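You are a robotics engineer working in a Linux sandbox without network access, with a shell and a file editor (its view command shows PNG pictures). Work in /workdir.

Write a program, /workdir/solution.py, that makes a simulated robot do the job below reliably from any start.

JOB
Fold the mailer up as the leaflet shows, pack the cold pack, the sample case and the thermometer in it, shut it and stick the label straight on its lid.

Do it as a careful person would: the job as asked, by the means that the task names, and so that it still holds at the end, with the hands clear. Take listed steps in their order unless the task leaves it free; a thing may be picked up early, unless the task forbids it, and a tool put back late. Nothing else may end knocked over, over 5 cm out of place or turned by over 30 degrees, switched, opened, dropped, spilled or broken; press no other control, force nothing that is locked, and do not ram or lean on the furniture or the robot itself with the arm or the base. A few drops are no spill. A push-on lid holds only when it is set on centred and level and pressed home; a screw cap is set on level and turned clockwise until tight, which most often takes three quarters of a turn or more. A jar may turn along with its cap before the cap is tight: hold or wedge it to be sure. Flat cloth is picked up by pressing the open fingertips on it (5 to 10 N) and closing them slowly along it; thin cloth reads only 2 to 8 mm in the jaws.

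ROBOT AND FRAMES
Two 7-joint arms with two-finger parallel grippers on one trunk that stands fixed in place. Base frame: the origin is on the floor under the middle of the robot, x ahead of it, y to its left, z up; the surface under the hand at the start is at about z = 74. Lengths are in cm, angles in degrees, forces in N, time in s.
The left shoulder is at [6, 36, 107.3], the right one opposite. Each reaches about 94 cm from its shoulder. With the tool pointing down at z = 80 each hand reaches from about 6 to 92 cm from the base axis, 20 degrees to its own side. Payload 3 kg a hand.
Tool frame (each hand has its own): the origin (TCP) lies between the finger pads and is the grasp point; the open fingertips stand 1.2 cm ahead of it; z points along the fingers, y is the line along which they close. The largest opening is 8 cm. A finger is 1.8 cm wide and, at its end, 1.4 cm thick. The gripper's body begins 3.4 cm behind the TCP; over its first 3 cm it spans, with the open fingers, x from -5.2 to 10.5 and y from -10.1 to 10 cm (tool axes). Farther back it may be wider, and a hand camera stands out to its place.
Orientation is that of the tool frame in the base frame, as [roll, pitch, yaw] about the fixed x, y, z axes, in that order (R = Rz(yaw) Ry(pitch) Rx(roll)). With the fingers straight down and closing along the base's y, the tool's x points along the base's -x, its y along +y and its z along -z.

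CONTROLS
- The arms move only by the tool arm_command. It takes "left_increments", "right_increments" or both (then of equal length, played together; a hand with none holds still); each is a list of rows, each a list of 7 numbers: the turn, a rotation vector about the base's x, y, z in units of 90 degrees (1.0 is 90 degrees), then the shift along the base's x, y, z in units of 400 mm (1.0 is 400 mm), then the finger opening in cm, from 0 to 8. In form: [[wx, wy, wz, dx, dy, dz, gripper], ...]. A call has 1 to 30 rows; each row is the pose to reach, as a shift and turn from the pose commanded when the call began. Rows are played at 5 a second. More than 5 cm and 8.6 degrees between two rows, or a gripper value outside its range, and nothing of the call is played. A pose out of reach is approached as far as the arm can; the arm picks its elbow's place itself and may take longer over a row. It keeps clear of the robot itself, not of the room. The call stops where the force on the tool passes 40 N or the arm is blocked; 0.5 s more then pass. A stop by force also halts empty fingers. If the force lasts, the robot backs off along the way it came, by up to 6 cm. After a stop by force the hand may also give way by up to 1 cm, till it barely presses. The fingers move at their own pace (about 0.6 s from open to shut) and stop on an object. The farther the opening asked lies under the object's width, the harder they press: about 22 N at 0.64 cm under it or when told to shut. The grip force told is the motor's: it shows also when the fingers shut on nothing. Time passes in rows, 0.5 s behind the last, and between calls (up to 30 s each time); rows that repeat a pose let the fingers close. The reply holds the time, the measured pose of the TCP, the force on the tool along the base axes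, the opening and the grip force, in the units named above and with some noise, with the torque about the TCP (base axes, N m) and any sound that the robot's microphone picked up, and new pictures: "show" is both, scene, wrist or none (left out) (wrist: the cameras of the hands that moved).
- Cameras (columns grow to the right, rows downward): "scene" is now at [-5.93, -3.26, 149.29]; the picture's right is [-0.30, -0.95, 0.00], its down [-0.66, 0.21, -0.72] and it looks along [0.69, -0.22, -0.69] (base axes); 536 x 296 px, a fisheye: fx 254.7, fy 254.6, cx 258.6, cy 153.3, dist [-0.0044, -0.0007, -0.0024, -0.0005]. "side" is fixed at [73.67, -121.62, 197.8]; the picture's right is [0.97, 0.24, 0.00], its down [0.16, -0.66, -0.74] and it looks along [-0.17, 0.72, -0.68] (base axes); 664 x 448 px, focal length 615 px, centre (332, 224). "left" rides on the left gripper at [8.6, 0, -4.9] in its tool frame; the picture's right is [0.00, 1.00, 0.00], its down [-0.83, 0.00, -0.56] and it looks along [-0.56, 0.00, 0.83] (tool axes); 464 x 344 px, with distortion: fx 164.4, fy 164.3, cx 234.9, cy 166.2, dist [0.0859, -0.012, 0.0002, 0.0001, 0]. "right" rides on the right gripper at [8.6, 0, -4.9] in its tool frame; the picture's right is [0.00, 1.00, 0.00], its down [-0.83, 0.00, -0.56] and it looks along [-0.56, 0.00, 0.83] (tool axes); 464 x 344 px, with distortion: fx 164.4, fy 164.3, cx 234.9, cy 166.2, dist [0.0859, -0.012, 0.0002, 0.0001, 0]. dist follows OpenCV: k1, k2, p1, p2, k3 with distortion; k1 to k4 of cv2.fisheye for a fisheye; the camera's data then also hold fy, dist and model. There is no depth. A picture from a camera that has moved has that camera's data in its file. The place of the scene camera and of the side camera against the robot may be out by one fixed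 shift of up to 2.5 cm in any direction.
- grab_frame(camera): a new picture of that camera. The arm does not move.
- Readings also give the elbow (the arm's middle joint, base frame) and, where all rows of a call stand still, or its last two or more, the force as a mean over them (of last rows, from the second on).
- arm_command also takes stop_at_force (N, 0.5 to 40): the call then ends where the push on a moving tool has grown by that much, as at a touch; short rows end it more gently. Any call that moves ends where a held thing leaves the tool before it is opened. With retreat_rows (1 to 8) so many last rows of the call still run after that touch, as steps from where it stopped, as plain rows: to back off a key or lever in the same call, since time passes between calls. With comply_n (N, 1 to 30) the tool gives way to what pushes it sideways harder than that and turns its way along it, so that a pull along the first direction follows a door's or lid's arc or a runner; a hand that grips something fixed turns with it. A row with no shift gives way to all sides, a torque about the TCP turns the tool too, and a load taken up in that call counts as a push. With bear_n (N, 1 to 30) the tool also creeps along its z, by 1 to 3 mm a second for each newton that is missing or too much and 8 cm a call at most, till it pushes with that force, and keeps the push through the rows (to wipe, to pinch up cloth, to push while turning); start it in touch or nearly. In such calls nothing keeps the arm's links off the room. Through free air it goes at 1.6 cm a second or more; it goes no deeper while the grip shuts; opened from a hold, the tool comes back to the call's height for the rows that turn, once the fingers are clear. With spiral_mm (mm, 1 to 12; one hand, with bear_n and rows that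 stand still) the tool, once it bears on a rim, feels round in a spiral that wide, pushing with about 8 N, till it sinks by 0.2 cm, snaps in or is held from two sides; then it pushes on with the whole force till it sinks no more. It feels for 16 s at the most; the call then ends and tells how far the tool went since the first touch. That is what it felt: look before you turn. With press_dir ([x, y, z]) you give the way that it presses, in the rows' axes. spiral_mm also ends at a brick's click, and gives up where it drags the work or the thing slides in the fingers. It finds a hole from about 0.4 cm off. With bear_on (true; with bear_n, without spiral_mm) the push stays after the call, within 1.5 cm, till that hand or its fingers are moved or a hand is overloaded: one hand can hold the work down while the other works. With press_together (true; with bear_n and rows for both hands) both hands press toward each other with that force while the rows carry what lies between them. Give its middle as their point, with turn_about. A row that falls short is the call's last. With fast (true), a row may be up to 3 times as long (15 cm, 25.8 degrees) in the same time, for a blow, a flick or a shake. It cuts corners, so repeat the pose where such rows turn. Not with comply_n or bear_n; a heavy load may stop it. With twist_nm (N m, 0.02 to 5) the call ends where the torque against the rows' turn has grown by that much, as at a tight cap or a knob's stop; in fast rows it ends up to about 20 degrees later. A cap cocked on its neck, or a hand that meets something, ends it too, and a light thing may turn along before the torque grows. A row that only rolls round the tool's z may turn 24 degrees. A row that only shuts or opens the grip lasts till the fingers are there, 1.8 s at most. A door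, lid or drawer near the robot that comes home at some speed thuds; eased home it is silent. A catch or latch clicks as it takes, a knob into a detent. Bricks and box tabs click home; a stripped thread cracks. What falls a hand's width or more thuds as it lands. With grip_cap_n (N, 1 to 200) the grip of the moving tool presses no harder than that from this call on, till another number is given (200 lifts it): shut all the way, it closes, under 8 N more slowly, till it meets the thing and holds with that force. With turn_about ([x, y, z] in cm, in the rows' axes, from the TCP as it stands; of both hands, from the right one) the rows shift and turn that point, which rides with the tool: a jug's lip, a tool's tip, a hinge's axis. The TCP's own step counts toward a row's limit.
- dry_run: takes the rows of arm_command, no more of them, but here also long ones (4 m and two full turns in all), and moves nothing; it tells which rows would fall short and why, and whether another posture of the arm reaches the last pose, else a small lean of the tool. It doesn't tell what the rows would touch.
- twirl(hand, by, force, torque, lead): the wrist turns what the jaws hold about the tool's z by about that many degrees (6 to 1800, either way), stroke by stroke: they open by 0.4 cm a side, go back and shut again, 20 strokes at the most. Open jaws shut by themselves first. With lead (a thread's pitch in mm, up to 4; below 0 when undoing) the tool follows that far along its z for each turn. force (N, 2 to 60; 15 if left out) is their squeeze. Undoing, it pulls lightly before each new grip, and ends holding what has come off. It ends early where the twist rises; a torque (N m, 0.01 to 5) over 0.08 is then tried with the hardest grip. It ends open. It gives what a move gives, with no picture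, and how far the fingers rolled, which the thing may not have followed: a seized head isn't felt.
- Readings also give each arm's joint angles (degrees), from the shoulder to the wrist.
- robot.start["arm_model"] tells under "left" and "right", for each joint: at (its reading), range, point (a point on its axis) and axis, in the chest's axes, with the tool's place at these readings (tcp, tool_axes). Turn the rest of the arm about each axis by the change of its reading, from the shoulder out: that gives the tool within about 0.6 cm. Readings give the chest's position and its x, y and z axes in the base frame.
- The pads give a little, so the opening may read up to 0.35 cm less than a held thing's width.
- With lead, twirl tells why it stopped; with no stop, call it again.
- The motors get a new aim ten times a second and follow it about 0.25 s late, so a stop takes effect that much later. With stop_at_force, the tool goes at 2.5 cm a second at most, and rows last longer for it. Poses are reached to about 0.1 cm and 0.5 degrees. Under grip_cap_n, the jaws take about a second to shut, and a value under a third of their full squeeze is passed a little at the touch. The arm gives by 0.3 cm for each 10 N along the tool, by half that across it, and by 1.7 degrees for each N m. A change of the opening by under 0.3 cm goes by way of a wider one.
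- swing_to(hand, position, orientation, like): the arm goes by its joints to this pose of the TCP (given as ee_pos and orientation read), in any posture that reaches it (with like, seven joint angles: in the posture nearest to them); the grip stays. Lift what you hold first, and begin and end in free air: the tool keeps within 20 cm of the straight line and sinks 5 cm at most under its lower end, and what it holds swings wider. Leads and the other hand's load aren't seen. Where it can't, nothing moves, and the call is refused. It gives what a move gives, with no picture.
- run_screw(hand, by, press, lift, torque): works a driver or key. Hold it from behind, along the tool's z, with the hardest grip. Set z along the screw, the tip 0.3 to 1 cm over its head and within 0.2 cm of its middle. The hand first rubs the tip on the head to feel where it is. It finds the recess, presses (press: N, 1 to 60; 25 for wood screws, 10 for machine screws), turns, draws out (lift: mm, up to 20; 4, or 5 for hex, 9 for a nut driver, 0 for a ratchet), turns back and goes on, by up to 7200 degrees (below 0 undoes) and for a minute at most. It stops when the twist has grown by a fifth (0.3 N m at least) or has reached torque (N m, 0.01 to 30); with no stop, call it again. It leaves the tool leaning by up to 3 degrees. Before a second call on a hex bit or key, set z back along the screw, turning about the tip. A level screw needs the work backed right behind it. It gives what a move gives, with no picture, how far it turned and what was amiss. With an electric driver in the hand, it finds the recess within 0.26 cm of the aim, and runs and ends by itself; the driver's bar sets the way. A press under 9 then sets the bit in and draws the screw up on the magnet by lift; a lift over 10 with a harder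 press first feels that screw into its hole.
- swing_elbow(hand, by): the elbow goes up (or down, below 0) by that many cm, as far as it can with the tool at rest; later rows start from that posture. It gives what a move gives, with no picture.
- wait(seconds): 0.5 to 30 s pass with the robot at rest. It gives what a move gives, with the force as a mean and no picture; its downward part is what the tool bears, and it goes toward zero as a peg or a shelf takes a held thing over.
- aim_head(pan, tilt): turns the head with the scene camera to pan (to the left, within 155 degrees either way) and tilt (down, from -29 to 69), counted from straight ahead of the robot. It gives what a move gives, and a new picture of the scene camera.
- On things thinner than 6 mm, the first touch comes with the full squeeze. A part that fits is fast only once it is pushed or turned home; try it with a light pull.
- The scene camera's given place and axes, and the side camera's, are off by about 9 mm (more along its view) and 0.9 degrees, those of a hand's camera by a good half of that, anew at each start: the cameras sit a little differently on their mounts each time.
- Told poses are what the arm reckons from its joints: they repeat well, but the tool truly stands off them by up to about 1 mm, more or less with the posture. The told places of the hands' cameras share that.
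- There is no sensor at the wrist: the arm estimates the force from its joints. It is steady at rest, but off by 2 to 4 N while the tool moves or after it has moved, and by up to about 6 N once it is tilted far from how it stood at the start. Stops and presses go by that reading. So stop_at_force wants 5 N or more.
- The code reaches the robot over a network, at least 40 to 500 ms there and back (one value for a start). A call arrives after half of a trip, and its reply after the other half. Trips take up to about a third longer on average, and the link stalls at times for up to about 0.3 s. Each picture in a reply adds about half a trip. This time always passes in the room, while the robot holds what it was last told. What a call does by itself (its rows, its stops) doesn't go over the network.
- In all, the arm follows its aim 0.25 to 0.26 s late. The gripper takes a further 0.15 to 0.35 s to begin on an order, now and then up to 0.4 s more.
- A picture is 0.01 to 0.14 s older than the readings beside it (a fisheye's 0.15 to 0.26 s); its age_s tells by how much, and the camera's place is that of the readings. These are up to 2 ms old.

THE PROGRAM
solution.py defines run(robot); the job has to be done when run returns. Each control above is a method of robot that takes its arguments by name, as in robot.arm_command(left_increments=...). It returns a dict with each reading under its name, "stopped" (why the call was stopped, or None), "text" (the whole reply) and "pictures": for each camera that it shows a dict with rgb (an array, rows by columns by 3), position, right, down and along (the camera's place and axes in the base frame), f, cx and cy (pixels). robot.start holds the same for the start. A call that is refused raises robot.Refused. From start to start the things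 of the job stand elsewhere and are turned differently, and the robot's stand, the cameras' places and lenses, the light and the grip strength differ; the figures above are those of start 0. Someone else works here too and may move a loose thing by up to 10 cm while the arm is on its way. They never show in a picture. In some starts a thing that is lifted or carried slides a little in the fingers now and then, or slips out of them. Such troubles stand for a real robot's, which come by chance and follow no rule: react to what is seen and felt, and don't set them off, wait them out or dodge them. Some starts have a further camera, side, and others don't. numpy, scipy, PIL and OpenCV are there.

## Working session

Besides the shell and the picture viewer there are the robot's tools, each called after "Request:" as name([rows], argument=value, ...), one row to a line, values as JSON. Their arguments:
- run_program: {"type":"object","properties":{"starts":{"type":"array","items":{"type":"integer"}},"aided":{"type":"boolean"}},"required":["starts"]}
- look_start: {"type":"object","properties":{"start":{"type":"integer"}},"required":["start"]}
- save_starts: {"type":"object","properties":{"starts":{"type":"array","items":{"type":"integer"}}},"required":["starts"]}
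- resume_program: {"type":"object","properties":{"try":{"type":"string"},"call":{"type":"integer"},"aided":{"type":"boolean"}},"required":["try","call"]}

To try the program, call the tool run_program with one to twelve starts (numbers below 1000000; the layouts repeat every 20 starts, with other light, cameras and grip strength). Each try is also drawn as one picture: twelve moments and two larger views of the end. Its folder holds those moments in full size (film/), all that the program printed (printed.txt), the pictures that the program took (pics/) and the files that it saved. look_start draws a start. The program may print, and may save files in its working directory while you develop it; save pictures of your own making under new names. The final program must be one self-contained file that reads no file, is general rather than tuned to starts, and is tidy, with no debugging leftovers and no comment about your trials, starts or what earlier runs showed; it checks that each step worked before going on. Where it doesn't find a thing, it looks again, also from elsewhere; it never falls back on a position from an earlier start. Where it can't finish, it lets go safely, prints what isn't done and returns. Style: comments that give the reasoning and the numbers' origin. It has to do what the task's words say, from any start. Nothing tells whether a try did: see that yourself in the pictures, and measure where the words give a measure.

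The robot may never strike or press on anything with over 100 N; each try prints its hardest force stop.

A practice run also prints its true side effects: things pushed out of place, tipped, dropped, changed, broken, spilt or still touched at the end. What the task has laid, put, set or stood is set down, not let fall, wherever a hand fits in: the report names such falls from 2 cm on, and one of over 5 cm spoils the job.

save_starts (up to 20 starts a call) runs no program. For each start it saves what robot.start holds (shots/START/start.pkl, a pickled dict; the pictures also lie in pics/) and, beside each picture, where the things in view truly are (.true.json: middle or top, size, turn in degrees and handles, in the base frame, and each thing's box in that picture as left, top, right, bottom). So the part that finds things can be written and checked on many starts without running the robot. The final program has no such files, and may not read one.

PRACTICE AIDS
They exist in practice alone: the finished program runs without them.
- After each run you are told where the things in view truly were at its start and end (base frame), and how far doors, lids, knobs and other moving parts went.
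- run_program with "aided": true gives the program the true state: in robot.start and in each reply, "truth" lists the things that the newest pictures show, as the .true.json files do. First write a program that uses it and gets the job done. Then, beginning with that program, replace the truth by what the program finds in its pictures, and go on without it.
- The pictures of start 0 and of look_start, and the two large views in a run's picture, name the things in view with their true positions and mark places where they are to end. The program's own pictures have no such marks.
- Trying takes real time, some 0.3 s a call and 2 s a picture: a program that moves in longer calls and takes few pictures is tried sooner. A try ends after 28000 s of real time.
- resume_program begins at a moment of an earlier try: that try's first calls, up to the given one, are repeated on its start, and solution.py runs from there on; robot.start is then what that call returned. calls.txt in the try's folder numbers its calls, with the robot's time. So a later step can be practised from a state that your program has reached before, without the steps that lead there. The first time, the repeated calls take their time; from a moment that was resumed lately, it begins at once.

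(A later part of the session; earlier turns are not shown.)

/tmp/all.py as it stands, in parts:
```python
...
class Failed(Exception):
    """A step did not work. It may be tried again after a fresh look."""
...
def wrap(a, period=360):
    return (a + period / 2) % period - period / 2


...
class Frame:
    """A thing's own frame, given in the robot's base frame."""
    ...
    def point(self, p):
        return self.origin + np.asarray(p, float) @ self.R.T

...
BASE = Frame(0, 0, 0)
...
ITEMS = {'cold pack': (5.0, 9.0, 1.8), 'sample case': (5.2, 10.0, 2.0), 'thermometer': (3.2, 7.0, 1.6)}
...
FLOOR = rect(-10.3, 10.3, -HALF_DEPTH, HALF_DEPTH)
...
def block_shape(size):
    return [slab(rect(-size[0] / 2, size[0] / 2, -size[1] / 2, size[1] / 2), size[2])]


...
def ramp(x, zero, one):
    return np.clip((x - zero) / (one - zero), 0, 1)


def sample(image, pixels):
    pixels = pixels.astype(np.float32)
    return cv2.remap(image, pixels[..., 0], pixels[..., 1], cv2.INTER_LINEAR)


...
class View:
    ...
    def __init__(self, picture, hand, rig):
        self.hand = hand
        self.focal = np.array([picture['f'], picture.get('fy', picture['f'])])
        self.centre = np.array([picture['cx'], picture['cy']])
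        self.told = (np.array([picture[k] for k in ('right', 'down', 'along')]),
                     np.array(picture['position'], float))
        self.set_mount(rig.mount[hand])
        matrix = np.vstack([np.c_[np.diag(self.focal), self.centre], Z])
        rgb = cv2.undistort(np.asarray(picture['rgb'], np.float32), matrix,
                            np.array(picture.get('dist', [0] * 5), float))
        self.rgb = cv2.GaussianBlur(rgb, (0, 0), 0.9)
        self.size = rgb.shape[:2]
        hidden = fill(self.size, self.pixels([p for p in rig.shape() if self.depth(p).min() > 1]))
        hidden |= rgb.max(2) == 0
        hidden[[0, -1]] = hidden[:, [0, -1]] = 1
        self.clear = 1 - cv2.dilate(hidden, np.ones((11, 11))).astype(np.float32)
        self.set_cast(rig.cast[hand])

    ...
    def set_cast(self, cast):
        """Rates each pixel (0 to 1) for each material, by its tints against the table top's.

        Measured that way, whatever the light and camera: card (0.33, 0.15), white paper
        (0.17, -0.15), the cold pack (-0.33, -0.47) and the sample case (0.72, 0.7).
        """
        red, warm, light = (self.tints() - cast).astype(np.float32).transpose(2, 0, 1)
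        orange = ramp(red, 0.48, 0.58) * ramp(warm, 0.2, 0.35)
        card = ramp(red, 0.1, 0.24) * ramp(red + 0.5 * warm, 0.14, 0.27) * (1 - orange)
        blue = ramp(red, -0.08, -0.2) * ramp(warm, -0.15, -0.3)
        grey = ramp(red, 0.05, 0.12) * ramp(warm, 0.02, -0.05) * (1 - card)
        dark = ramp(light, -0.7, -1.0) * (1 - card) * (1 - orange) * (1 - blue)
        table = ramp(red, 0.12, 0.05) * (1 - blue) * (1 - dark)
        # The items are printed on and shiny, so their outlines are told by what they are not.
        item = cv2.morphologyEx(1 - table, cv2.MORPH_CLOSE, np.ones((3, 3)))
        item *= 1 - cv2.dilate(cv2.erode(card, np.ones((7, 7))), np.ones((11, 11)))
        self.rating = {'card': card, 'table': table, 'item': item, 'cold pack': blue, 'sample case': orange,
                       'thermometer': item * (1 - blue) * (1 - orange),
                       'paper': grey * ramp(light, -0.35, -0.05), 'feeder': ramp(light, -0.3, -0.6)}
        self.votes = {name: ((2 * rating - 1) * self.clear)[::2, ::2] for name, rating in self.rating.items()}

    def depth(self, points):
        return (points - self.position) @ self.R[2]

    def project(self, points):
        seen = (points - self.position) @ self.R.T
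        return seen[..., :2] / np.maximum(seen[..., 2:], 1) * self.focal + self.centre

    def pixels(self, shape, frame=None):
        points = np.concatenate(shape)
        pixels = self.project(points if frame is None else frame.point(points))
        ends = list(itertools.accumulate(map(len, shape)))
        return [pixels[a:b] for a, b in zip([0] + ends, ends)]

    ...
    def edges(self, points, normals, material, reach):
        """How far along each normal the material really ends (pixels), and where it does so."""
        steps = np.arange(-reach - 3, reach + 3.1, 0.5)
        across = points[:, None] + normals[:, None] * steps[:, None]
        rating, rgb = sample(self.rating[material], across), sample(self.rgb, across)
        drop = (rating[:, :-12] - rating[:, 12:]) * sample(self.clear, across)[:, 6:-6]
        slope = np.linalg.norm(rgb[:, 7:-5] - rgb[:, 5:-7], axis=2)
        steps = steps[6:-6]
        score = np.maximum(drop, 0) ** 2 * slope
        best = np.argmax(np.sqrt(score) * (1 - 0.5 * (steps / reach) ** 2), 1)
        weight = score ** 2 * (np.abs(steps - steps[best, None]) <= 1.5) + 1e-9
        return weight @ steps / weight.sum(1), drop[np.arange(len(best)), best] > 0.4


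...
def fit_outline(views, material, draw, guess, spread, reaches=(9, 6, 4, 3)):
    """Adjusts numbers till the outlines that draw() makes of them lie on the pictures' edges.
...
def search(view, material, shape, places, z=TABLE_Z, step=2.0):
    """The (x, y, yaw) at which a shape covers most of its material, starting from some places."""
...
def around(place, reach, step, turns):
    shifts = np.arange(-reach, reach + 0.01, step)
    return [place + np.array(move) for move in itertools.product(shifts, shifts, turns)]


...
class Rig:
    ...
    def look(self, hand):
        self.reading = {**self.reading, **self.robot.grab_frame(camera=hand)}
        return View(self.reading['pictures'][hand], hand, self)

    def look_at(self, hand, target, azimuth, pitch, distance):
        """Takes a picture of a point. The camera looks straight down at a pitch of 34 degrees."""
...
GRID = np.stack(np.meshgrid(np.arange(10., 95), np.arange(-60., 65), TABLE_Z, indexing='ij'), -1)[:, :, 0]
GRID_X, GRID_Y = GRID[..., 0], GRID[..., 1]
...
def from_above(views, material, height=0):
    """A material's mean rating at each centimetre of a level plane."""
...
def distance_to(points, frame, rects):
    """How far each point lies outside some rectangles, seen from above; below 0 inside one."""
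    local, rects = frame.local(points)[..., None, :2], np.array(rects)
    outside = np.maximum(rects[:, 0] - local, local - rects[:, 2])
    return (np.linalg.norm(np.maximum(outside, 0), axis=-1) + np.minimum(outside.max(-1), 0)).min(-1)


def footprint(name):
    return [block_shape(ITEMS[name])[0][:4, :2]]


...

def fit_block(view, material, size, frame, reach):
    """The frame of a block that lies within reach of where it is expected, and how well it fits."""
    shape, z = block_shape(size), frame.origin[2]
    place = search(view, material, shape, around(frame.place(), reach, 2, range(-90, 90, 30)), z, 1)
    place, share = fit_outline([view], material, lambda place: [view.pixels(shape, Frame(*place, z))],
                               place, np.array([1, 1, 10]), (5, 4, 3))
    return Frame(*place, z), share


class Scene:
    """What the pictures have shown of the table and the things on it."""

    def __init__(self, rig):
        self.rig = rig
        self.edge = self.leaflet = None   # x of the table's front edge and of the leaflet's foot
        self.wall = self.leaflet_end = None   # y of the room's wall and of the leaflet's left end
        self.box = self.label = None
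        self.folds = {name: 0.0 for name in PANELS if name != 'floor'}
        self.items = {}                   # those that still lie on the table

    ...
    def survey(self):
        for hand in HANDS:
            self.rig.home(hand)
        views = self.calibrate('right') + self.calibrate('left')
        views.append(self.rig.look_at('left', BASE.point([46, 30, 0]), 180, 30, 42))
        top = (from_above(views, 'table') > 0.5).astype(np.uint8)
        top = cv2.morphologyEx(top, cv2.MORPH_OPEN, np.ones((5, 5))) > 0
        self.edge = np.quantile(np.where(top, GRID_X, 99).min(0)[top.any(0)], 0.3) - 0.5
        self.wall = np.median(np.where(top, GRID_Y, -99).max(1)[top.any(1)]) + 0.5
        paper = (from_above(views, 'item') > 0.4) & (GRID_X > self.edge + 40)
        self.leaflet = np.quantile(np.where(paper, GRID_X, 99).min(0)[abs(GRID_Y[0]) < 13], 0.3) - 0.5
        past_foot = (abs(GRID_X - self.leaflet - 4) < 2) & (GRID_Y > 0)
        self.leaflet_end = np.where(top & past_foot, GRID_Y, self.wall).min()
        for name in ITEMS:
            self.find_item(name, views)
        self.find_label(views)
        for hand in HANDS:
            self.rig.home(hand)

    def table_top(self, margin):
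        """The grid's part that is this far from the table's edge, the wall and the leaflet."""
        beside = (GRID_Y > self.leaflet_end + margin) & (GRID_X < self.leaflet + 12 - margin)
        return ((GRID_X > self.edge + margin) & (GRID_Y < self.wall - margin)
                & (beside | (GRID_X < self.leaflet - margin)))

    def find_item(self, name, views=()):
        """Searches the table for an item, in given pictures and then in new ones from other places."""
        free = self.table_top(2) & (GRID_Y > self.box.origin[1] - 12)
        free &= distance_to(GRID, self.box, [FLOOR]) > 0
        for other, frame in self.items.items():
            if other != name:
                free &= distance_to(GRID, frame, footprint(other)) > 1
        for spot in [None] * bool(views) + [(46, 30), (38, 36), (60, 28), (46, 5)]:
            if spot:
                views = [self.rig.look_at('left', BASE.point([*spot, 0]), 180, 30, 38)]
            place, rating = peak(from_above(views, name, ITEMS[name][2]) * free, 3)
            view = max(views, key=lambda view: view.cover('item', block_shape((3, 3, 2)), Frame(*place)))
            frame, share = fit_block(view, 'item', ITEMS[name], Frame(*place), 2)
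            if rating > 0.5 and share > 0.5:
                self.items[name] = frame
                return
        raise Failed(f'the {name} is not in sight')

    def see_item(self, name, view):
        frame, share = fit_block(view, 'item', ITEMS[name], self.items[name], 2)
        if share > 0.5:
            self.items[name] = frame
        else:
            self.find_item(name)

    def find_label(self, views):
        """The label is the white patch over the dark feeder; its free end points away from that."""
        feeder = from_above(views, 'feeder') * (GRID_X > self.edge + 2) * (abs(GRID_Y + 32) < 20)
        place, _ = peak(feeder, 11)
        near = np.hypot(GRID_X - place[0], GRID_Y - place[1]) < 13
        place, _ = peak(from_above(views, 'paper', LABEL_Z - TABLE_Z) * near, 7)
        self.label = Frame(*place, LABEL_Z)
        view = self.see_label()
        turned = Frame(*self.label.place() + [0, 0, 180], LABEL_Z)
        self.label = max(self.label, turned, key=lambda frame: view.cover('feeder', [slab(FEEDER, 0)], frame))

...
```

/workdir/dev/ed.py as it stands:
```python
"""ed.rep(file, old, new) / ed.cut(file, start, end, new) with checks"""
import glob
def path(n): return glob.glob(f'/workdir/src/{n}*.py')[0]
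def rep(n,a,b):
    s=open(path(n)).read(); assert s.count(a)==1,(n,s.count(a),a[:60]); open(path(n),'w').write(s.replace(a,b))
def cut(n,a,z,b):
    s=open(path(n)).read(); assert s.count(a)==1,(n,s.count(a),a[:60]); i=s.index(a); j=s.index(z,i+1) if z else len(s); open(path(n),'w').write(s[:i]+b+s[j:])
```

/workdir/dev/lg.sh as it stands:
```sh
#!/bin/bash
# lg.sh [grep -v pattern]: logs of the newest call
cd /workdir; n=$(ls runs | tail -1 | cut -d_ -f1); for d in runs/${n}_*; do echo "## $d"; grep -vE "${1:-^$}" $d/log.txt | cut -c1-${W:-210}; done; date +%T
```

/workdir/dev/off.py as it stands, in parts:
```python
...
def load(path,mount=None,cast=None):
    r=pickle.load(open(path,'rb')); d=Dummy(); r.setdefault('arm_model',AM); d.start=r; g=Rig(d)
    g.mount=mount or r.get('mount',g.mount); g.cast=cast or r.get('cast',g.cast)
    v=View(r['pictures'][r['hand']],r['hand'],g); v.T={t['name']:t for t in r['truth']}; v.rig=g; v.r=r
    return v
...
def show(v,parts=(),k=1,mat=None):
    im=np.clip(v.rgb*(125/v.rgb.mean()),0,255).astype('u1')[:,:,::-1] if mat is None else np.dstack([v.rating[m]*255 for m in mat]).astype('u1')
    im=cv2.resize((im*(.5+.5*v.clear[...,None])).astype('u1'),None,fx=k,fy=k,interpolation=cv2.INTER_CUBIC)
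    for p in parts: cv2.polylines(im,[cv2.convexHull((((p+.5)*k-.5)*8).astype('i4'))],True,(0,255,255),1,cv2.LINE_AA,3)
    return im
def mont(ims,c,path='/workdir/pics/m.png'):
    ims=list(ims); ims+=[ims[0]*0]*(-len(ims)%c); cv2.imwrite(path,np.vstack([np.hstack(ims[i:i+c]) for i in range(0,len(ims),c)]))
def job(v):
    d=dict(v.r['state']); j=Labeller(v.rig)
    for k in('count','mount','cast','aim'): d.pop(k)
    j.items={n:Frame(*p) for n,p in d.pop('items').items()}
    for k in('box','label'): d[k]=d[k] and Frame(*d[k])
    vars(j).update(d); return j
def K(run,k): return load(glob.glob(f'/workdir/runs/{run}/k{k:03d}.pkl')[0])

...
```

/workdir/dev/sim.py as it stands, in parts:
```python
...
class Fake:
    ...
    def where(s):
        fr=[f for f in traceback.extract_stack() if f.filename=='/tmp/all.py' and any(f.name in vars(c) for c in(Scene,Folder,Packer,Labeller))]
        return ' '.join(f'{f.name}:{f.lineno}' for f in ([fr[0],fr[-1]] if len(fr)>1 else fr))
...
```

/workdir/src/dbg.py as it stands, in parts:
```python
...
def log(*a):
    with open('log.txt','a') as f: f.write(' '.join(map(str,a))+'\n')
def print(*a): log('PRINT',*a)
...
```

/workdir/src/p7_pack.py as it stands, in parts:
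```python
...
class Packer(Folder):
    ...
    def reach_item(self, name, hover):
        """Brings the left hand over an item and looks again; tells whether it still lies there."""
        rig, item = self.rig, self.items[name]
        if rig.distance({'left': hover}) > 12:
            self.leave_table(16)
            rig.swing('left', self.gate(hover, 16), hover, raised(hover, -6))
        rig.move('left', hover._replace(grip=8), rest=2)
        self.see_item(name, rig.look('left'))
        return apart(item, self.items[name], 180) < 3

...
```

Request:
run_program(starts=[27,11,12,16], aided=true)

```text
start 27: the program ran to its end; ended at 294 s after 145 calls; force stops 0; side effects: none; picture: runs/074_start27/film.png
truly, at the start (base frame, cm): mailer middle [33.6, -3.5, 74.1], turned -101.0 degrees; cold pack middle [55.7, 29.5, 74.9], turned 17.0 degrees; mailer inside top [34.0, -3.5, 74.3], turned -101.0 degrees; sample case middle [29.1, 49.3, 75.0], turned -103.0 degrees; thermometer middle [27.1, 37.9, 74.8], turned 59.0 degrees; label middle [35.0, -34.9, 81.5], turned -88.0 degrees; mailer lid middle [52.2, -7.0, 74.1], turned to -0.0 degrees (shut 90.0, open 0.0); mailer tuck flap middle [61.1, -8.7, 74.1], turned to -0.0 degrees (shut 90.0, open 0.0); mailer back wall middle [43.0, -5.3, 74.1], turned to -0.0 degrees (shut 90.0, open 0.0); mailer right lid wing middle [50.2, -18.4, 74.1], turned to 0.0 degrees (shut 90.0, open 0.0); mailer left lid wing middle [54.5, 4.3, 74.1], turned to 0.0 degrees (shut 90.0, open 0.0); mailer right back ear middle [40.5, -17.9, 74.1], turned to 0.0 degrees (shut 90.0, open 0.0); mailer left back ear middle [45.3, 7.4, 74.1], turned to 0.0 degrees (shut 90.0, open 0.0); mailer leaflet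 middle [79.6, 0.0, 87.3], turned -90.0 degrees; mailer right outer wall middle [31.1, -16.7, 74.1], turned to 0.0 degrees (shut 90.0, open 0.0); mailer right wall top middle [30.4, -20.1, 74.1], turned to 0.0 degrees (shut 90.0, open 0.0)
truly, at the end (base frame, cm): mailer middle [33.6, -3.5, 74.1], turned -101.0 degrees; cold pack middle [51.1, 35.9, 74.9], turned 15.0 degrees; mailer inside top [34.0, -3.5, 74.3], turned -101.0 degrees; sample case middle [41.2, 34.1, 75.0], turned -103.0 degrees; thermometer middle [39.7, 25.0, 74.8], turned 59.0 degrees; label middle [35.0, -34.9, 81.5], turned -88.0 degrees; mailer left inner wall middle [37.5, 16.6, 74.1], turned to 0.0 degrees (shut 90.0, open 0.0); mailer left wall top middle [36.8, 13.2, 74.1], turned to 0.0 degrees (shut 90.0, open 0.0); mailer left outer wall middle [36.2, 9.8, 74.1], turned to 0.0 degrees (shut 90.0, open 0.0); mailer left back ear middle [45.3, 7.4, 74.1], turned to 0.0 degrees (shut 90.0, open 0.0); mailer left front ear middle [26.8, 11.0, 74.1], turned to -0.0 degrees (shut 90.0, open 0.0); label feeder middle [38.6, -34.8, 77.7], turned -88.0 degrees; mailer left lid wing middle [54.5, 4.3, 74.1], turned to 0.0 degrees (shut 90.0, open 0.0); mailer right lid wing middle [50.2, -18.4, 74.1], turned to 0.0 degrees (shut 90.0, open 0.0); mailer right back ear middle [40.5, -17.9, 74.1], turned to 0.0 degrees (shut 90.0, open 0.0); mailer right inner wall middle [29.8, -23.5, 74.1], turned to 0.0 degrees (shut 90.0, open 0.0)
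truly, parts that move: mailer lid turns from 90 (shut) to 0 (open) degrees: -0 at the start, -0 to -0 on the way, -0 at the end; mailer tuck flap turns from 90 (shut) to 0 (open) degrees: -0 at the start, -0 to -0 on the way, -0 at the end; mailer back wall turns from 90 (shut) to 0 (open) degrees: -0 at the start, -0 to -0 on the way, -0 at the end; mailer right lid wing turns from 90 (shut) to 0 (open) degrees: 0 at the start, 0 to 0 on the way, 0 at the end; mailer left lid wing turns from 90 (shut) to 0 (open) degrees: 0 at the start, 0 to 0 on the way, 0 at the end; mailer right back ear turns from 90 (shut) to 0 (open) degrees: 0 at the start, 0 to 0 on the way, 0 at the end; mailer left back ear turns from 90 (shut) to 0 (open) degrees: 0 at the start, 0 to 0 on the way, 0 at the end; mailer right outer wall turns from 90 (shut) to 0 (open) degrees: 0 at the start, 0 to 0 on the way, 0 at the end

start 11: the program ran to its end; ended at 107 s after 84 calls; force stops 0; side effects: none; picture: runs/074_start11/film.png
truly, at the start (base frame, cm): mailer middle [38.5, 5.9, 74.1], turned -60.0 degrees; cold pack middle [44.0, 33.1, 74.9], turned 166.0 degrees; mailer inside top [38.8, 6.1, 74.3], turned -60.0 degrees; sample case middle [34.6, 38.7, 75.0], turned -167.0 degrees; thermometer middle [25.6, 40.4, 74.8], turned -44.0 degrees; label middle [31.8, -35.0, 81.5], turned -129.0 degrees; mailer leaflet middle [79.6, 0.0, 87.3], turned -90.0 degrees; mailer right lid wing middle [60.7, 5.4, 74.1], turned to 0.0 degrees (shut 90.0, open 0.0); mailer right back ear middle [53.0, -0.6, 74.1], turned to 0.0 degrees (shut 90.0, open 0.0); mailer right inner wall middle [48.6, -11.8, 74.1], turned to 0.0 degrees (shut 90.0, open 0.0); mailer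 right wall top middle [46.9, -8.8, 74.1], turned to 0.0 degrees (shut 90.0, open 0.0); mailer right outer wall middle [45.2, -5.8, 74.1], turned to 0.0 degrees (shut 90.0, open 0.0); mailer left lid wing middle [49.3, 25.4, 74.1], turned to 0.0 degrees (shut 90.0, open 0.0); mailer left back ear middle [40.3, 21.8, 74.1], turned to 0.0 degrees (shut 90.0, open 0.0); mailer left inner wall middle [28.3, 23.6, 74.1], turned to 0.0 degrees (shut 90.0, open 0.0); mailer lid middle [54.9, 15.3, 74.1], turned to -0.0 degrees (shut 90.0, open 0.0)
truly, at the end (base frame, cm): mailer middle [38.5, 5.9, 74.1], turned -60.0 degrees; cold pack middle [44.0, 33.1, 74.9], turned 166.0 degrees; mailer inside top [38.8, 6.1, 74.3], turned -60.0 degrees; sample case middle [34.6, 38.7, 75.0], turned -167.0 degrees; thermometer middle [25.6, 40.4, 74.8], turned -44.0 degrees; label middle [31.8, -35.0, 81.5], turned -129.0 degrees; label feeder middle [34.6, -37.2, 77.7], turned -129.0 degrees; mailer left lid wing middle [49.3, 25.4, 74.1], turned to 0.0 degrees (shut 90.0, open 0.0); mailer left back ear middle [40.3, 21.8, 74.1], turned to 0.0 degrees (shut 90.0, open 0.0); mailer lid middle [54.9, 15.3, 74.1], turned to -0.0 degrees (shut 90.0, open 0.0); mailer right inner wall middle [48.6, -11.8, 74.1], turned to 0.0 degrees (shut 90.0, open 0.0); mailer tuck flap middle [62.7, 19.8, 74.1], turned to -0.0 degrees (shut 90.0, open 0.0); mailer left wall top middle [30.0, 20.7, 74.1], turned to 0.0 degrees (shut 90.0, open 0.0); mailer left inner wall middle [28.3, 23.6, 74.1], turned to 0.0 degrees (shut 90.0, open 0.0); mailer left outer wall middle [31.8, 17.6, 74.1], turned to 0.0 degrees (shut 90.0, open 0.0); mailer back wall middle [46.8, 10.7, 74.1], turned to -0.0 degrees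 (shut 90.0, open 0.0)
truly, parts that move: mailer right lid wing turns from 90 (shut) to 0 (open) degrees: 0 at the start, 0 to 0 on the way, 0 at the end; mailer right back ear turns from 90 (shut) to 0 (open) degrees: 0 at the start, 0 to 0 on the way, 0 at the end; mailer right inner wall turns from 90 (shut) to 0 (open) degrees: 0 at the start, 0 to 0 on the way, 0 at the end; mailer right wall top turns from 90 (shut) to 0 (open) degrees: 0 at the start, 0 to 0 on the way, 0 at the end; mailer right outer wall turns from 90 (shut) to 0 (open) degrees: 0 at the start, 0 to 0 on the way, 0 at the end; mailer left lid wing turns from 90 (shut) to 0 (open) degrees: 0 at the start, 0 to 0 on the way, 0 at the end; mailer left back ear turns from 90 (shut) to 0 (open) degrees: 0 at the start, 0 to 0 on the way, 0 at the end; mailer left inner wall turns from 90 (shut) to 0 (open) degrees: 0 at the start, 0 to 0 on the way, 0 at the end

start 12: the program ran to its end; ended at 287 s after 173 calls; force stops 0; side effects: none; picture: runs/074_start12/film.png
truly, at the start (base frame, cm): mailer middle [39.2, 4.1, 74.1], turned -113.0 degrees; cold pack middle [48.1, 34.2, 74.9], turned 38.0 degrees; mailer inside top [39.6, 3.9, 74.3], turned -113.0 degrees; sample case middle [38.7, 44.4, 75.0], turned 85.0 degrees; thermometer middle [49.7, 47.3, 74.8], turned 38.0 degrees; label middle [61.5, -30.8, 81.5], turned -80.0 degrees; mailer back wall middle [48.0, 0.3, 74.1], turned to -0.0 degrees (shut 90.0, open 0.0); mailer lid middle [56.7, -3.4, 74.1], turned to -0.0 degrees (shut 90.0, open 0.0); mailer right back ear middle [42.9, -11.4, 74.1], turned to 0.0 degrees (shut 90.0, open 0.0); mailer right lid wing middle [52.2, -14.0, 74.1], turned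 to 0.0 degrees (shut 90.0, open 0.0); mailer left inner wall middle [47.3, 22.9, 74.1], turned to 0.0 degrees (shut 90.0, open 0.0); mailer left wall top middle [45.9, 19.7, 74.1], turned to 0.0 degrees (shut 90.0, open 0.0); mailer right outer wall middle [33.9, -8.3, 74.1], turned to 0.0 degrees (shut 90.0, open 0.0); mailer left front ear middle [35.6, 19.6, 74.1], turned to -0.0 degrees (shut 90.0, open 0.0); mailer tuck flap middle [65.0, -6.9, 74.1], turned to -0.0 degrees (shut 90.0, open 0.0); mailer right wall top middle [32.6, -11.5, 74.1], turned to 0.0 degrees (shut 90.0, open 0.0)
truly, at the end (base frame, cm): mailer middle [39.2, 4.1, 74.1], turned -113.0 degrees; cold pack middle [61.4, 36.8, 74.9], turned 38.0 degrees; mailer inside top [39.6, 3.9, 74.3], turned -113.0 degrees; sample case middle [40.8, 37.2, 75.0], turned 84.0 degrees; thermometer middle [51.5, 34.9, 74.8], turned 38.0 degrees; label middle [61.5, -30.8, 81.5], turned -80.0 degrees; mailer left inner wall middle [47.3, 22.9, 74.1], turned to 0.0 degrees (shut 90.0, open 0.0); mailer left wall top middle [45.9, 19.7, 74.1], turned to 0.0 degrees (shut 90.0, open 0.0); mailer left outer wall middle [44.6, 16.5, 74.1], turned to 0.0 degrees (shut 90.0, open 0.0); mailer left front ear middle [35.6, 19.6, 74.1], turned to -0.0 degrees (shut 90.0, open 0.0); mailer left back ear middle [53.0, 12.2, 74.1], turned to 0.0 degrees (shut 90.0, open 0.0); label feeder middle [65.0, -30.2, 77.7], turned -80.0 degrees; mailer left lid wing middle [61.3, 7.2, 74.1], turned to 0.0 degrees (shut 90.0, open 0.0); mailer right lid wing middle [52.2, -14.0, 74.1], turned to 0.0 degrees (shut 90.0, open 0.0); mailer right back ear middle [42.9, -11.4, 74.1], turned to 0.0 degrees (shut 90.0, open 0.0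); mailer right inner wall middle [31.2, -14.7, 74.1], turned to 0.0 degrees (shut 90.0, open 0.0)
truly, parts that move: mailer back wall turns from 90 (shut) to 0 (open) degrees: -0 at the start, -0 to -0 on the way, -0 at the end; mailer lid turns from 90 (shut) to 0 (open) degrees: -0 at the start, -0 to -0 on the way, -0 at the end; mailer right back ear turns from 90 (shut) to 0 (open) degrees: 0 at the start, 0 to 0 on the way, 0 at the end; mailer right lid wing turns from 90 (shut) to 0 (open) degrees: 0 at the start, 0 to 0 on the way, 0 at the end; mailer left inner wall turns from 90 (shut) to 0 (open) degrees: 0 at the start, 0 to 0 on the way, 0 at the end; mailer left wall top turns from 90 (shut) to 0 (open) degrees: 0 at the start, 0 to 0 on the way, 0 at the end; mailer right outer wall turns from 90 (shut) to 0 (open) degrees: 0 at the start, 0 to 0 on the way, 0 at the end; mailer left front ear turns from 90 (shut) to 0 (open) degrees: -0 at the start, -0 to -0 on the way, -0 at the end

start 16: the program ran to its end; ended at 250 s after 123 calls; force stops 0; side effects: none; picture: runs/074_start16/film.png
truly, at the start (base frame, cm): mailer middle [37.5, -0.7, 74.1], turned -99.0 degrees; cold pack middle [47.4, 38.6, 74.9], turned 95.0 degrees; mailer inside top [37.9, -0.8, 74.3], turned -99.0 degrees; sample case middle [30.0, 33.9, 75.0], turned 149.0 degrees; thermometer middle [27.8, 22.0, 74.8], turned 90.0 degrees; label middle [32.4, -32.3, 81.5], turned -129.0 degrees; mailer back wall middle [47.0, -2.2, 74.1], turned to -0.0 degrees (shut 90.0, open 0.0); mailer right back ear middle [44.9, -14.9, 74.1], turned to 0.0 degrees (shut 90.0, open 0.0); mailer lid middle [56.3, -3.6, 74.1], turned to -0.0 degrees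 (shut 90.0, open 0.0); mailer right lid wing middle [54.6, -15.1, 74.1], turned to 0.0 degrees (shut 90.0, open 0.0); mailer right outer wall middle [35.5, -14.0, 74.1], turned to 0.0 degrees (shut 90.0, open 0.0); mailer right wall top middle [34.9, -17.5, 74.1], turned to 0.0 degrees (shut 90.0, open 0.0); mailer tuck flap middle [65.2, -5.0, 74.1], turned to -0.0 degrees (shut 90.0, open 0.0); mailer left back ear middle [48.8, 10.6, 74.1], turned to 0.0 degrees (shut 90.0, open 0.0); mailer left lid wing middle [58.2, 7.8, 74.1], turned to 0.0 degrees (shut 90.0, open 0.0); mailer right inner wall middle [34.4, -20.9, 74.1], turned to 0.0 degrees (shut 90.0, open 0.0)
truly, at the end (base frame, cm): mailer middle [39.4, -1.2, 74.1], turned -108.0 degrees; cold pack middle [47.4, 38.7, 74.9], turned 95.0 degrees; mailer inside top [39.8, -1.3, 74.3], turned -108.0 degrees; sample case middle [39.3, 27.3, 75.0], turned 149.0 degrees; thermometer middle [58.9, 33.8, 74.8], turned 70.0 degrees; label middle [32.4, -32.3, 81.5], turned -129.0 degrees; mailer left inner wall middle [45.9, 18.2, 74.2], turned to 0.0 degrees (shut 90.0, open 0.0); label feeder middle [35.1, -34.6, 77.7], turned -129.0 degrees; mailer left wall top middle [44.8, 14.9, 74.1], turned to 0.0 degrees (shut 90.0, open 0.0); mailer left back ear middle [52.4, 8.0, 74.2], turned to 0.0 degrees (shut 90.0, open 0.0); mailer left outer wall middle [43.7, 11.6, 74.1], turned to -0.0 degrees (shut 90.0, open 0.0); mailer right lid wing middle [53.9, -18.2, 74.2], turned to 0.0 degrees (shut 90.0, open 0.0); mailer right back ear middle [44.3, -16.3, 74.2], turned to 0.0 degrees (shut 90.0, open 0.0); mailer right inner wall middle [33.0, -20.5, 74.2], turned to -0.0 degrees (shut 90.0, open 0.0); mailer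 right wall top middle [34.0, -17.3, 74.2], turned to -0.0 degrees (shut 90.0, open 0.0); mailer left lid wing middle [61.2, 3.7, 74.2], turned to 0.0 degrees (shut 90.0, open 0.0)
truly, parts that move: mailer back wall turns from 90 (shut) to 0 (open) degrees: -0 at the start, -0 to -0 on the way, 0 at the end; mailer right back ear turns from 90 (shut) to 0 (open) degrees: 0 at the start, 0 to 0 on the way, 0 at the end; mailer lid turns from 90 (shut) to 0 (open) degrees: -0 at the start, -0 to -0 on the way, 0 at the end; mailer right lid wing turns from 90 (shut) to 0 (open) degrees: 0 at the start, 0 to 0 on the way, 0 at the end; mailer right outer wall turns from 90 (shut) to 0 (open) degrees: 0 at the start, 0 to 0 on the way, 0 at the end; mailer right wall top turns from 90 (shut) to 0 (open) degrees: 0 at the start, 0 to 0 on the way, -0 at the end; mailer tuck flap turns from 90 (shut) to 0 (open) degrees: -0 at the start, -0 to -0 on the way, -0 at the end; mailer left back ear turns from 90 (shut) to 0 (open) degrees: 0 at the start, 0 to 0 on the way, 0 at the end
```

```bash
cd /workdir; W=200 dev/lg.sh '^  table|click, click|^PRINT Could|(0\.[7-9].|1\.00) .* err -?0\.[0-3],-?0\.[0-3],-?[0-2]\.' | head -120; python3 dev/mv.py '074*' | head -30
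```

```text
## runs/074_start11
== 0 survey call 0 t=0
  k9 item 0.92 33,36,-78 err -1.9,-2.7,89.4
  k9 item 0.00 18,39,-69 err -7.6,-1.4,-25.0
  k10 item 0.00 16,43,-61 err -9.1,2.6,-17.0
  k11 item 0.44 34,41,-115 err 8.5,0.1,-70.8
  k12 item 0.29 35,37,-7 err 9.3,-3.3,36.8
  k13 item 0.00 17,39,-86 err -8.9,-1.6,-42.0
FAIL Failed('the thermometer is not in sight') survey:828 find_item:855
  truth [38.5, 5.9, 74.1] -60.0
== 0 survey call 42 t=56
  k22 item 0.00 14,32,-36 err -11.1,-8.9,8.0
  k23 item 0.00 17,42,-64 err -8.6,1.1,-20.0
  k24 item 0.00 15,41,-52 err -10.6,0.6,-8.0
  k25 item 0.34 34,40,34 err 8.5,-0.2,78.4
  k26 item 0.00 17,40,-48 err -8.6,-0.4,-4.0
FAIL Failed('the thermometer is not in sight') survey:828 find_item:855
  truth [38.5, 5.9, 74.1] -60.0
PRINT Not done: survey, way, cold pack, sample case, thermometer.
## runs/074_start12
== 0 survey call 0 t=0
  k9 item 0.87 48,34,34 err -0.2,0.2,-3.7
  k9 item 0.68 50,48,34 err -0.2,0.4,-4.5
  k10 paper 0.27 62,-31,-68 err 1.0,-0.1,12.2
  k11 paper 0.53 62,-31,-82 err 0.1,-0.3,-2.2
== 1 way call 36 t=53
  k13 item 0.71 48,35,38 err -0.2,0.4,0.2
== 2 cold pack call 50 t=77
  k15 item 0.70 61,37,38 err -0.2,0.4,0.1
  lifted cold pack 4.96
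== 3 sample case call 66 t=104
  draw_out sample case 39,44,-95
   to 41,37,-95
  lifted sample case 5.15
== 4 thermometer call 95 t=155
  draw_out thermometer 50,47,37
  k20 item 0.68 50,47,36 err 0.2,-0.4,-1.6
   to 52,35,37
  k21 item 0.00 67,18,41 err 17.2,-29.1,3.4
  draw_out thermometer 50,47,38
  k23 item 0.74 50,47,38 err 0.2,-0.4,-0.4
   to 52,35,38
  k24 item 0.47 51,39,38 err -0.2,0.2,1.3
  k25 item 1.00 51,39,42 err -0.1,0.1,5.1
  draw_out thermometer 51,40,36
   to 52,35,36
FAIL Failed('the hand does not get at the thermometer') tryout:1923 pick:1486
  truth [39.2, 4.1, 74.1] -113.0
== 4 thermometer call 155 t=255
  k29 item 0.44 41,36,84 err -10.7,1.0,47.3
  lifted thermometer 3.14
## runs/074_start16
== 0 survey call 0 t=0
  k9 item 0.56 30,24,-0 err 1.8,1.9,89.6
== 1 way call 32 t=57
  draw_out thermometer 30,24,-0
   to 28,22,-91
  draw_out thermometer 28,22,-91
  k12 item 0.83 28,22,-90 err 0.4,-0.1,-0.2
   to 37,19,-91
  k13 item 0.45 36,21,-110 err -0.8,0.4,-0.4
  k14 item 0.68 36,20,64 err -0.3,-0.3,-5.8
  k15 item 0.62 36,20,71 err -0.9,0.2,0.6
== 2 cold pack call 63 t=127
  k17 item 0.58 47,39,-84 err 0.0,0.1,0.8
  lifted cold pack 4.97
== 3 sample case call 79 t=156
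  draw_out sample case 30,34,-31
   to 40,27,-31
  lifted sample case 5.15
== 4 thermometer call 107 t=219
  k22 item 0.58 59,34,70 err -0.1,0.2,-0.3
  lifted thermometer 3.1
## runs/074_start27
== 0 survey call 0 t=0
  k9 item 0.92 56,30,17 err -0.1,0.5,0.1
  k9 item 0.00 22,60,-88 err -7.1,10.7,15.0
  k10 item 0.00 27,62,-55 err -2.1,12.2,48.0
  k11 item 0.00 25,56,-98 err -4.1,6.7,5.0
  k12 item 0.00 32,60,-6 err 2.9,10.2,-83.0
  k13 item 1.00 29,50,-103 err -0.5,0.2,0.2
  k13 item 0.89 27,38,54 err -0.2,-0.0,-5.3
== 1 way call 40 t=67
  k15 item 0.66 51,36,15 err -0.1,0.1,0.1
== 2 cold pack call 62 t=110
  lifted cold pack 4.96
== 3 sample case call 78 t=142
  k19 item 0.00 28,56,-59 err -1.1,7.2,44.0
  k20 item 0.00 27,56,-4 err -2.1,6.2,-81.0
  k21 item 0.00 32,60,-15 err 3.4,10.7,88.0
  k22 item 1.00 29,50,-103 err -0.5,0.3,0.2
  draw_out sample case 29,50,-103
  k23 item 0.58 29,49,-105 err -0.2,-0.0,-2.0
   to 41,34,-103
  lifted sample case 5.13
== 4 thermometer call 116 t=224
  draw_out thermometer 27,38,61
   to 40,25,61
  lifted thermometer 3.09
22:14:14
start11 in-place swings 0 max left elbow 37.1
start12 19 survey:817 calibrate:799 swing l 40,1,1,127,-13,63,-42 got 21,1,20,127,-13,63,-42 elbow 12,30,139 13,30,139 near 33
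start12 132 pick:1479 reach_item:1452 swing l 5,-1,-1,146,-0,34,-45 got 18,-1,-15,146,-0,34,-44 elbow 14,36,139 14,36,139 near 65
start12 in-place swings 5 max left elbow 37.0
start16 9 survey:817 calibrate:799 swing r 40,-1,2,129,-12,63,-41 got 23,-1,19,129,-12,63,-41 elbow 12,-31,139 12,-31,139 near 33
start16 in-place swings 4 max left elbow 37.51
start27 in-place swings 9 max left elbow 36.9
```

```bash
cd /workdir/dev; cat > v.py <<'EOF'
from off import *
ims=[]
for r,k,n in (('074_start11',9,'thermometer'),('074_start27',19,'sample case'),('074_start16',9,'thermometer'),('074_start12',24,'thermometer'),('074_start12',29,'thermometer'),('074_start12',10,'label')):
    v=K(r,k); c=v.project(np.array(v.T[n]['centre'])); x,y=np.clip(c,[55,45],[409,299]).astype(int)
    for m in (None,('cold pack','item','sample case') if n!='label' else ('paper',)*3):
        ims.append(show(v,(),3,m)[(y-45)*3:(y+45)*3,(x-55)*3:(x+55)*3])
mont(ims,4)
EOF
python3 v.py
```

```text
(no output)
```

View /workdir/pics/m.png

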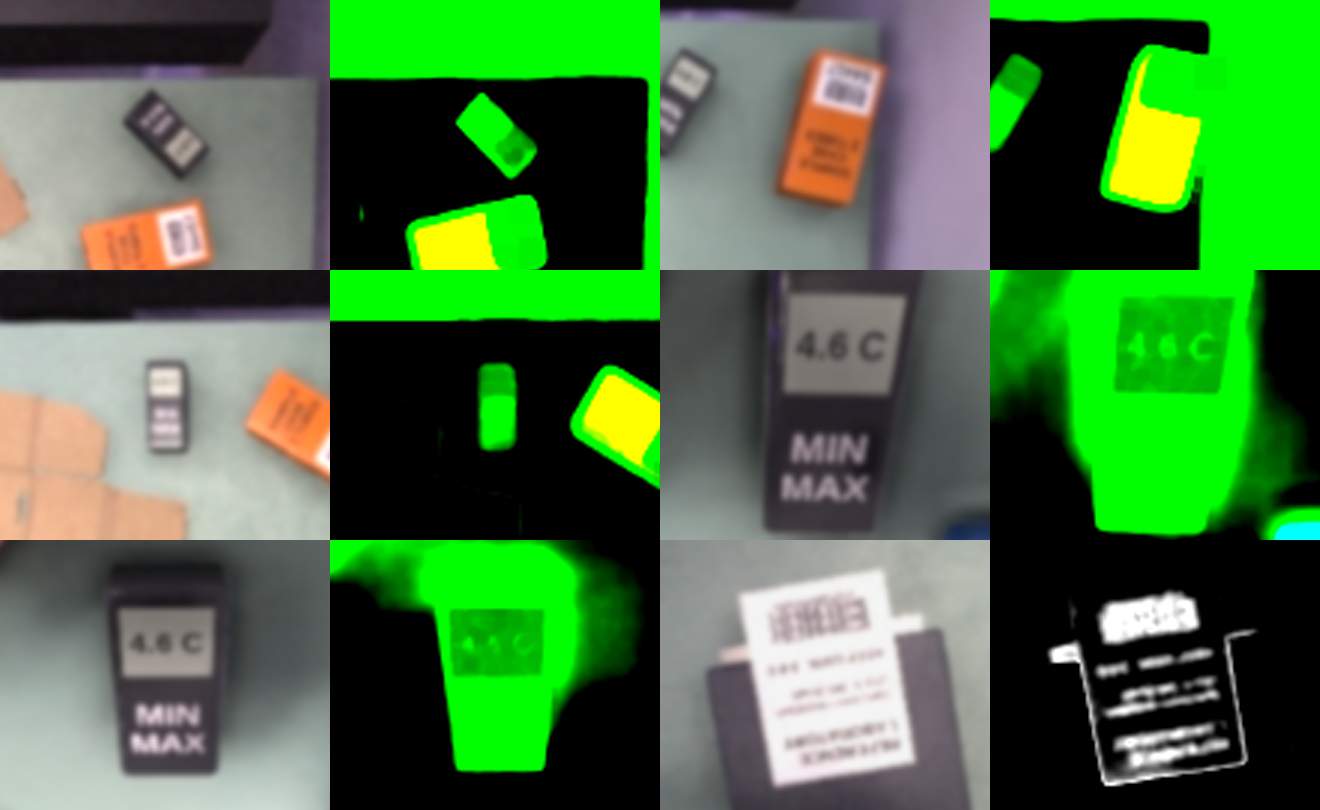

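```bash
cd /workdir/dev; cat > e.py <<'EOF'
from ed import *
cut('p4',"def fit_block(","class Scene:",'''def best_match(inside, round_it, rects):
    """Where on the grid rectangles cover most of one rating and have least of another round them."""
    near, matches = GRID[:17, :17] - GRID[8, 8] * [1, 1, 0], []
    for yaw in range(-90, 90, 10):
        gap = distance_to(near, Frame(0, 0, yaw), rects)
        core, ring = ramp(gap, 0.5, -0.5), ramp(abs(gap - 1.5), 1, 0)
        score = cv2.filter2D(inside, -1, core / core.sum()) - cv2.filter2D(round_it, -1, ring / ring.sum())
        matches.append((Frame(*GRID.reshape(-1, 3)[score.argmax(), :2], yaw), score.max()))
    return max(matches, key=lambda match: match[1])


def fit_block(view, material, size, frame, reach=0):
    """The frame of a block that lies within reach of where it is expected, and how well it fits."""
    shape, place, z = block_shape(size), frame.place(), frame.origin[2]
    if reach:
        place = search(view, material, shape, around(place, reach, 2, range(-90, 90, 30)), z, 1)
    centimetre = np.clip(view.focal[0] / view.depth(frame.origin), 5, 12).round()
    place, share = fit_outline([view], material, lambda place: [view.pixels(shape, Frame(*place, z))],
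                               place, np.array([1, 1, 10]), (centimetre, centimetre, 4, 3))
    return Frame(*place, z), share


''')
cut('p4',"    def find_item(self","    def find_label",'''    def spot_item(self, name, view):
        """Tells whether a picture shows an item on the table, and notes where."""
        top = self.table_top(0.5) & (GRID_Y > self.box.origin[1] - 14) & (distance_to(GRID, self.box, [FLOOR]) > 0)
        own, any_item = (from_above([view], material, ITEMS[name][2] - 0.5) * top for material in (name, 'item'))
        frame, score = best_match(own, any_item, footprint(name))
        frame, share = fit_block(view, 'item', ITEMS[name], frame)
        DEBUG[:] = score, share, frame
        if score > 0.4 and share > 0.55:
            self.items[name] = frame
        return score > 0.4 and share > 0.55

    def find_item(self, name, view=None):
        """Searches the table for an item, in a given picture and then in new ones from other places."""
        if not (view and self.spot_item(name, view) or any(
                self.spot_item(name, self.rig.look_at('left', BASE.point([*spot, 0]), 180, 30, 38))
                for spot in ((46, 30), (38, 34), (60, 28), (46, 5)))):
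            raise Failed(f'the {name} is not in sight')

''')
rep('p4',"class Scene:","DEBUG=[]\nclass Scene:")
rep('p4',"self.find_item(name, views)","self.find_item(name, views[-1])")
rep('p7',"self.see_item(name, rig.look('left'))","self.find_item(name, rig.look('left'))")
rep('p2',"""        self.rating = {'card': card, 'table': table, 'item': item, 'cold pack': blue, 'sample case': orange,
                       'thermometer': item * (1 - blue) * (1 - orange),
""","""        plain = item * (1 - blue) * (1 - orange)
        self.rating = {'card': card, 'table': table, 'item': item, 'cold pack': blue + 0.4 * plain - orange,
                       'sample case': orange + 0.4 * plain - blue, 'thermometer': plain - blue - orange,
""")
rep('p2',"""        drop = (rating[:, :-12] - rating[:, 12:]) * sample(self.clear, across)[:, 6:-6]
""","""        drop = rating[:, :-12] - rating[:, 12:]
        if material == 'item':   # a shadow or the wall beside it rates the same, but has another colour
            contrast = np.linalg.norm(np.log((rgb[:, :-12] + 6) / (rgb[:, 12:] + 6)), axis=2)
            drop = np.maximum(drop, 0.6 * rating[:, :-12] * ramp(contrast, 0.1, 0.4))
        drop = drop * sample(self.clear, across)[:, 6:-6]
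""")
EOF
python3 e.py; cat > t19.py <<'EOF'
"""item finding benchmark"""
from off import *
part=int(sys.argv[1]); out=[]
for d in sorted(glob.glob('/workdir/runs/0[5-9]*'))[part::2]:
    for f in sorted(glob.glob(d+'/k*.pkl')):
        try: r=pickle.load(open(f,'rb'))
        except Exception: continue
        if r['hand']!='left' or 'state' not in r: continue
        p=r['pictures']['left']; pos,al=np.array(p['position']),np.array(p['along']); hit=pos+al*(74-pos[2])/al[2]
        low=r['left_ee_pos'][2]<88
        if not(low or (al[2]<-.98 and hit[1]>22)): continue
        v=load(f); j=job(v)
        if j.edge is None:
            g=glob.glob(d+'/state1_*')
            if not g: continue
            s=pickle.load(open(g[0],'rb')); j.edge,j.leaflet=s['edge'],s['leaflet']; j.leaflet_end=s.get('leaflet_end',24)
        j.wall=53.5; j.leaflet_end=j.leaflet_end or 24
        for n in ITEMS:
            t=v.T.get(n); on=t and t['centre'][2]<75.1 and t['centre'][1]>15
            if low and on and np.linalg.norm(np.subtract(t['centre'],r['left_ee_pos'])[:2])>5: kind='side'
            else: kind=('low' if low else 'far') if on else 'none'
            ok=j.spot_item(n,v); sc,sh,F=DEBUG; e=[*(F.origin[:2]-t['centre'][:2]),wrap(F.yaw-t['yaw'],180)] if on else [0,0,0]
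            out.append((kind,n,ok,sc,sh,*e,f[14:]))
pickle.dump(out,open(f'/tmp/t19_{part}.pkl','wb'))
EOF
cat > t19r.py <<'EOF'
import pickle,numpy as np
O=sum((pickle.load(open(f'/tmp/t19_{i}.pkl','rb')) for i in(0,1)),[])
for kind in('far','low','side','none'):
    for n in sorted({o[1] for o in O}):
        S=[o for o in O if o[:2]==(kind,n)]
        if not S: continue
        A=np.array([o[2:8] for o in S],float); G=A[A[:,0]>0]
        print(kind,n[0],len(S),'ok',len(G),'score',np.quantile(A[:,1],[0,.1,.5,1]).round(2),'share',np.quantile(A[:,2],[0,.1,.5,1]).round(2),'err',abs(G[:,3:]).max(0).round(1) if len(G) else '')
        for o in [o for o in S if (o[2] and(kind=='none' or np.hypot(*o[5:7])>.8 or abs(o[7])>8)) or (not o[2] and kind in('far','low'))][:4]: print('     ',np.round(o[2:8],2),o[8])
EOF
time (python3 t19.py 0 & python3 t19.py 1; wait); python3 t19r.py
```

```text
far c 56 ok 50 score [0.28 0.43 0.76 0.84] share [0.   0.67 1.   1.  ] err [0.3 0.7 9. ]
      [ 0.    0.52  0.4  -1.75 -2.82 70.7 ] 059_start29/k009.pkl
      [ 0.    0.38  0.56 -0.36 -0.26 -2.78] 074_start11/k022.pkl
      [ 0.    0.29  0.   -3.6  -2.5  68.  ] 055_start29/k036.pkl
      [ 1.    0.56  0.88 -0.17  0.15  9.02] 066_start29/k009.pkl
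far s 59 ok 51 score [0.2  0.39 0.61 0.68] share [0.5  0.72 1.   1.  ] err [0.4 0.3 1.7]
      [ 0.    0.38  0.69 -0.19 -0.07  3.82] 066_start25/k009.pkl
      [ 0.    0.36  0.62  0.1  -0.09  2.  ] 074_start11/k011.pkl
      [ 0.    0.38  0.62  0.08 -0.04  2.07] 074_start11/k024.pkl
      [ 0.    0.2   0.73  0.02 -0.11  0.39] 074_start16/k021.pkl
far t 61 ok 55 score [0.34 0.57 0.64 0.73] share [0.   0.63 0.82 1.  ] err [26.7  4.6 64.4]
      [  1.     0.67   0.85 -26.65   4.61 -40.31] 066_start25/k009.pkl
      [ 0.    0.73  0.5  -0.13 -0.02 10.52] 072_start23/k009.pkl
      [  1.     0.6    0.82  -0.2    0.31 -10.92] 072_start34/k009.pkl
      [  1.     0.44   0.93  -0.21   0.24 -10.99] 072_start34/k038.pkl
low c 20 ok 20 score [0.64 0.66 0.7  0.79] share [0.72 0.77 0.82 0.99] err [0.4 0.5 3.4]
low s 16 ok 16 score [0.48 0.55 0.64 0.71] share [0.82 0.87 0.99 1.  ] err [0.4 0.2 1.4]
low t 23 ok 22 score [0.65 0.7  0.76 0.81] share [0.   0.74 0.84 0.95] err [0.8 0.6 5.3]
      [ 1.    0.75  0.61 -0.81  0.4   5.27] 074_start16/k013.pkl
      [ 0.    0.78  0.   -3.5  30.8  20.  ] 074_start16/k015.pkl
side c 37 ok 15 score [0.05 0.17 0.55 0.76] share [0.15 0.24 0.39 0.92] err [0.6 0.5 3.8]
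side s 44 ok 13 score [0.01 0.05 0.35 0.65] share [0.   0.   0.39 1.  ] err [ 0.9  3.5 87.9]
      [ 1.    0.61  0.68  0.88  3.49 87.91] 066_start20/k011.pkl
side t 38 ok 17 score [0.01 0.2  0.61 0.8 ] share [0.  0.  0.5 1. ] err [31.7 12.4 36.2]
      [  1.     0.44   0.56 -31.67   0.1   34.62] 059_start22/k011.pkl
      [ 1.    0.48  0.62  7.17 12.41 36.16] 066_start24/k048.pkl
none c 9 ok 0 score [0.08 0.12 0.16 0.22] share [0.   0.13 0.32 0.51] err 
none s 3 ok 0 score [0.11 0.12 0.15 0.18] share [0.18 0.21 0.31 0.31] err 
real	0m13.967s
user	0m19.053s
sys	0m0.611s
```

```bash
cd /workdir/dev; cat > v.py <<'EOF'
from off import *
ims=[]
for r,k in (('059_start29',9),('066_start25',9),('074_start16',21),('072_start34',38)):
    v=K(r,k); v.rating={n:np.clip(a,0,1) for n,a in v.rating.items()}
    for m in (None,('cold pack','item','sample case')):
        ims.append(show(v,(),2,m)[130:560,300:640])
mont(ims,4)
v=K('074_start12',10); c=v.project(np.array(v.T['label']['centre'])).astype(int); print(np.quantile(v.rgb[c[1]-20:c[1]+20,c[0]-15:c[0]+15].reshape(-1,3),[.5,.9],axis=0),v.rgb[c[1]-30,c[0]+45],v.rig.cast['right'])
EOF
python3 v.py
```

```text
[[246.67992401 240.65319824 241.33487701]
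 [254.57631836 254.1295578  254.06127014]] [189.93874 195.49246 186.07437] [-0.0386779  0.0564013  5.1741543]
```

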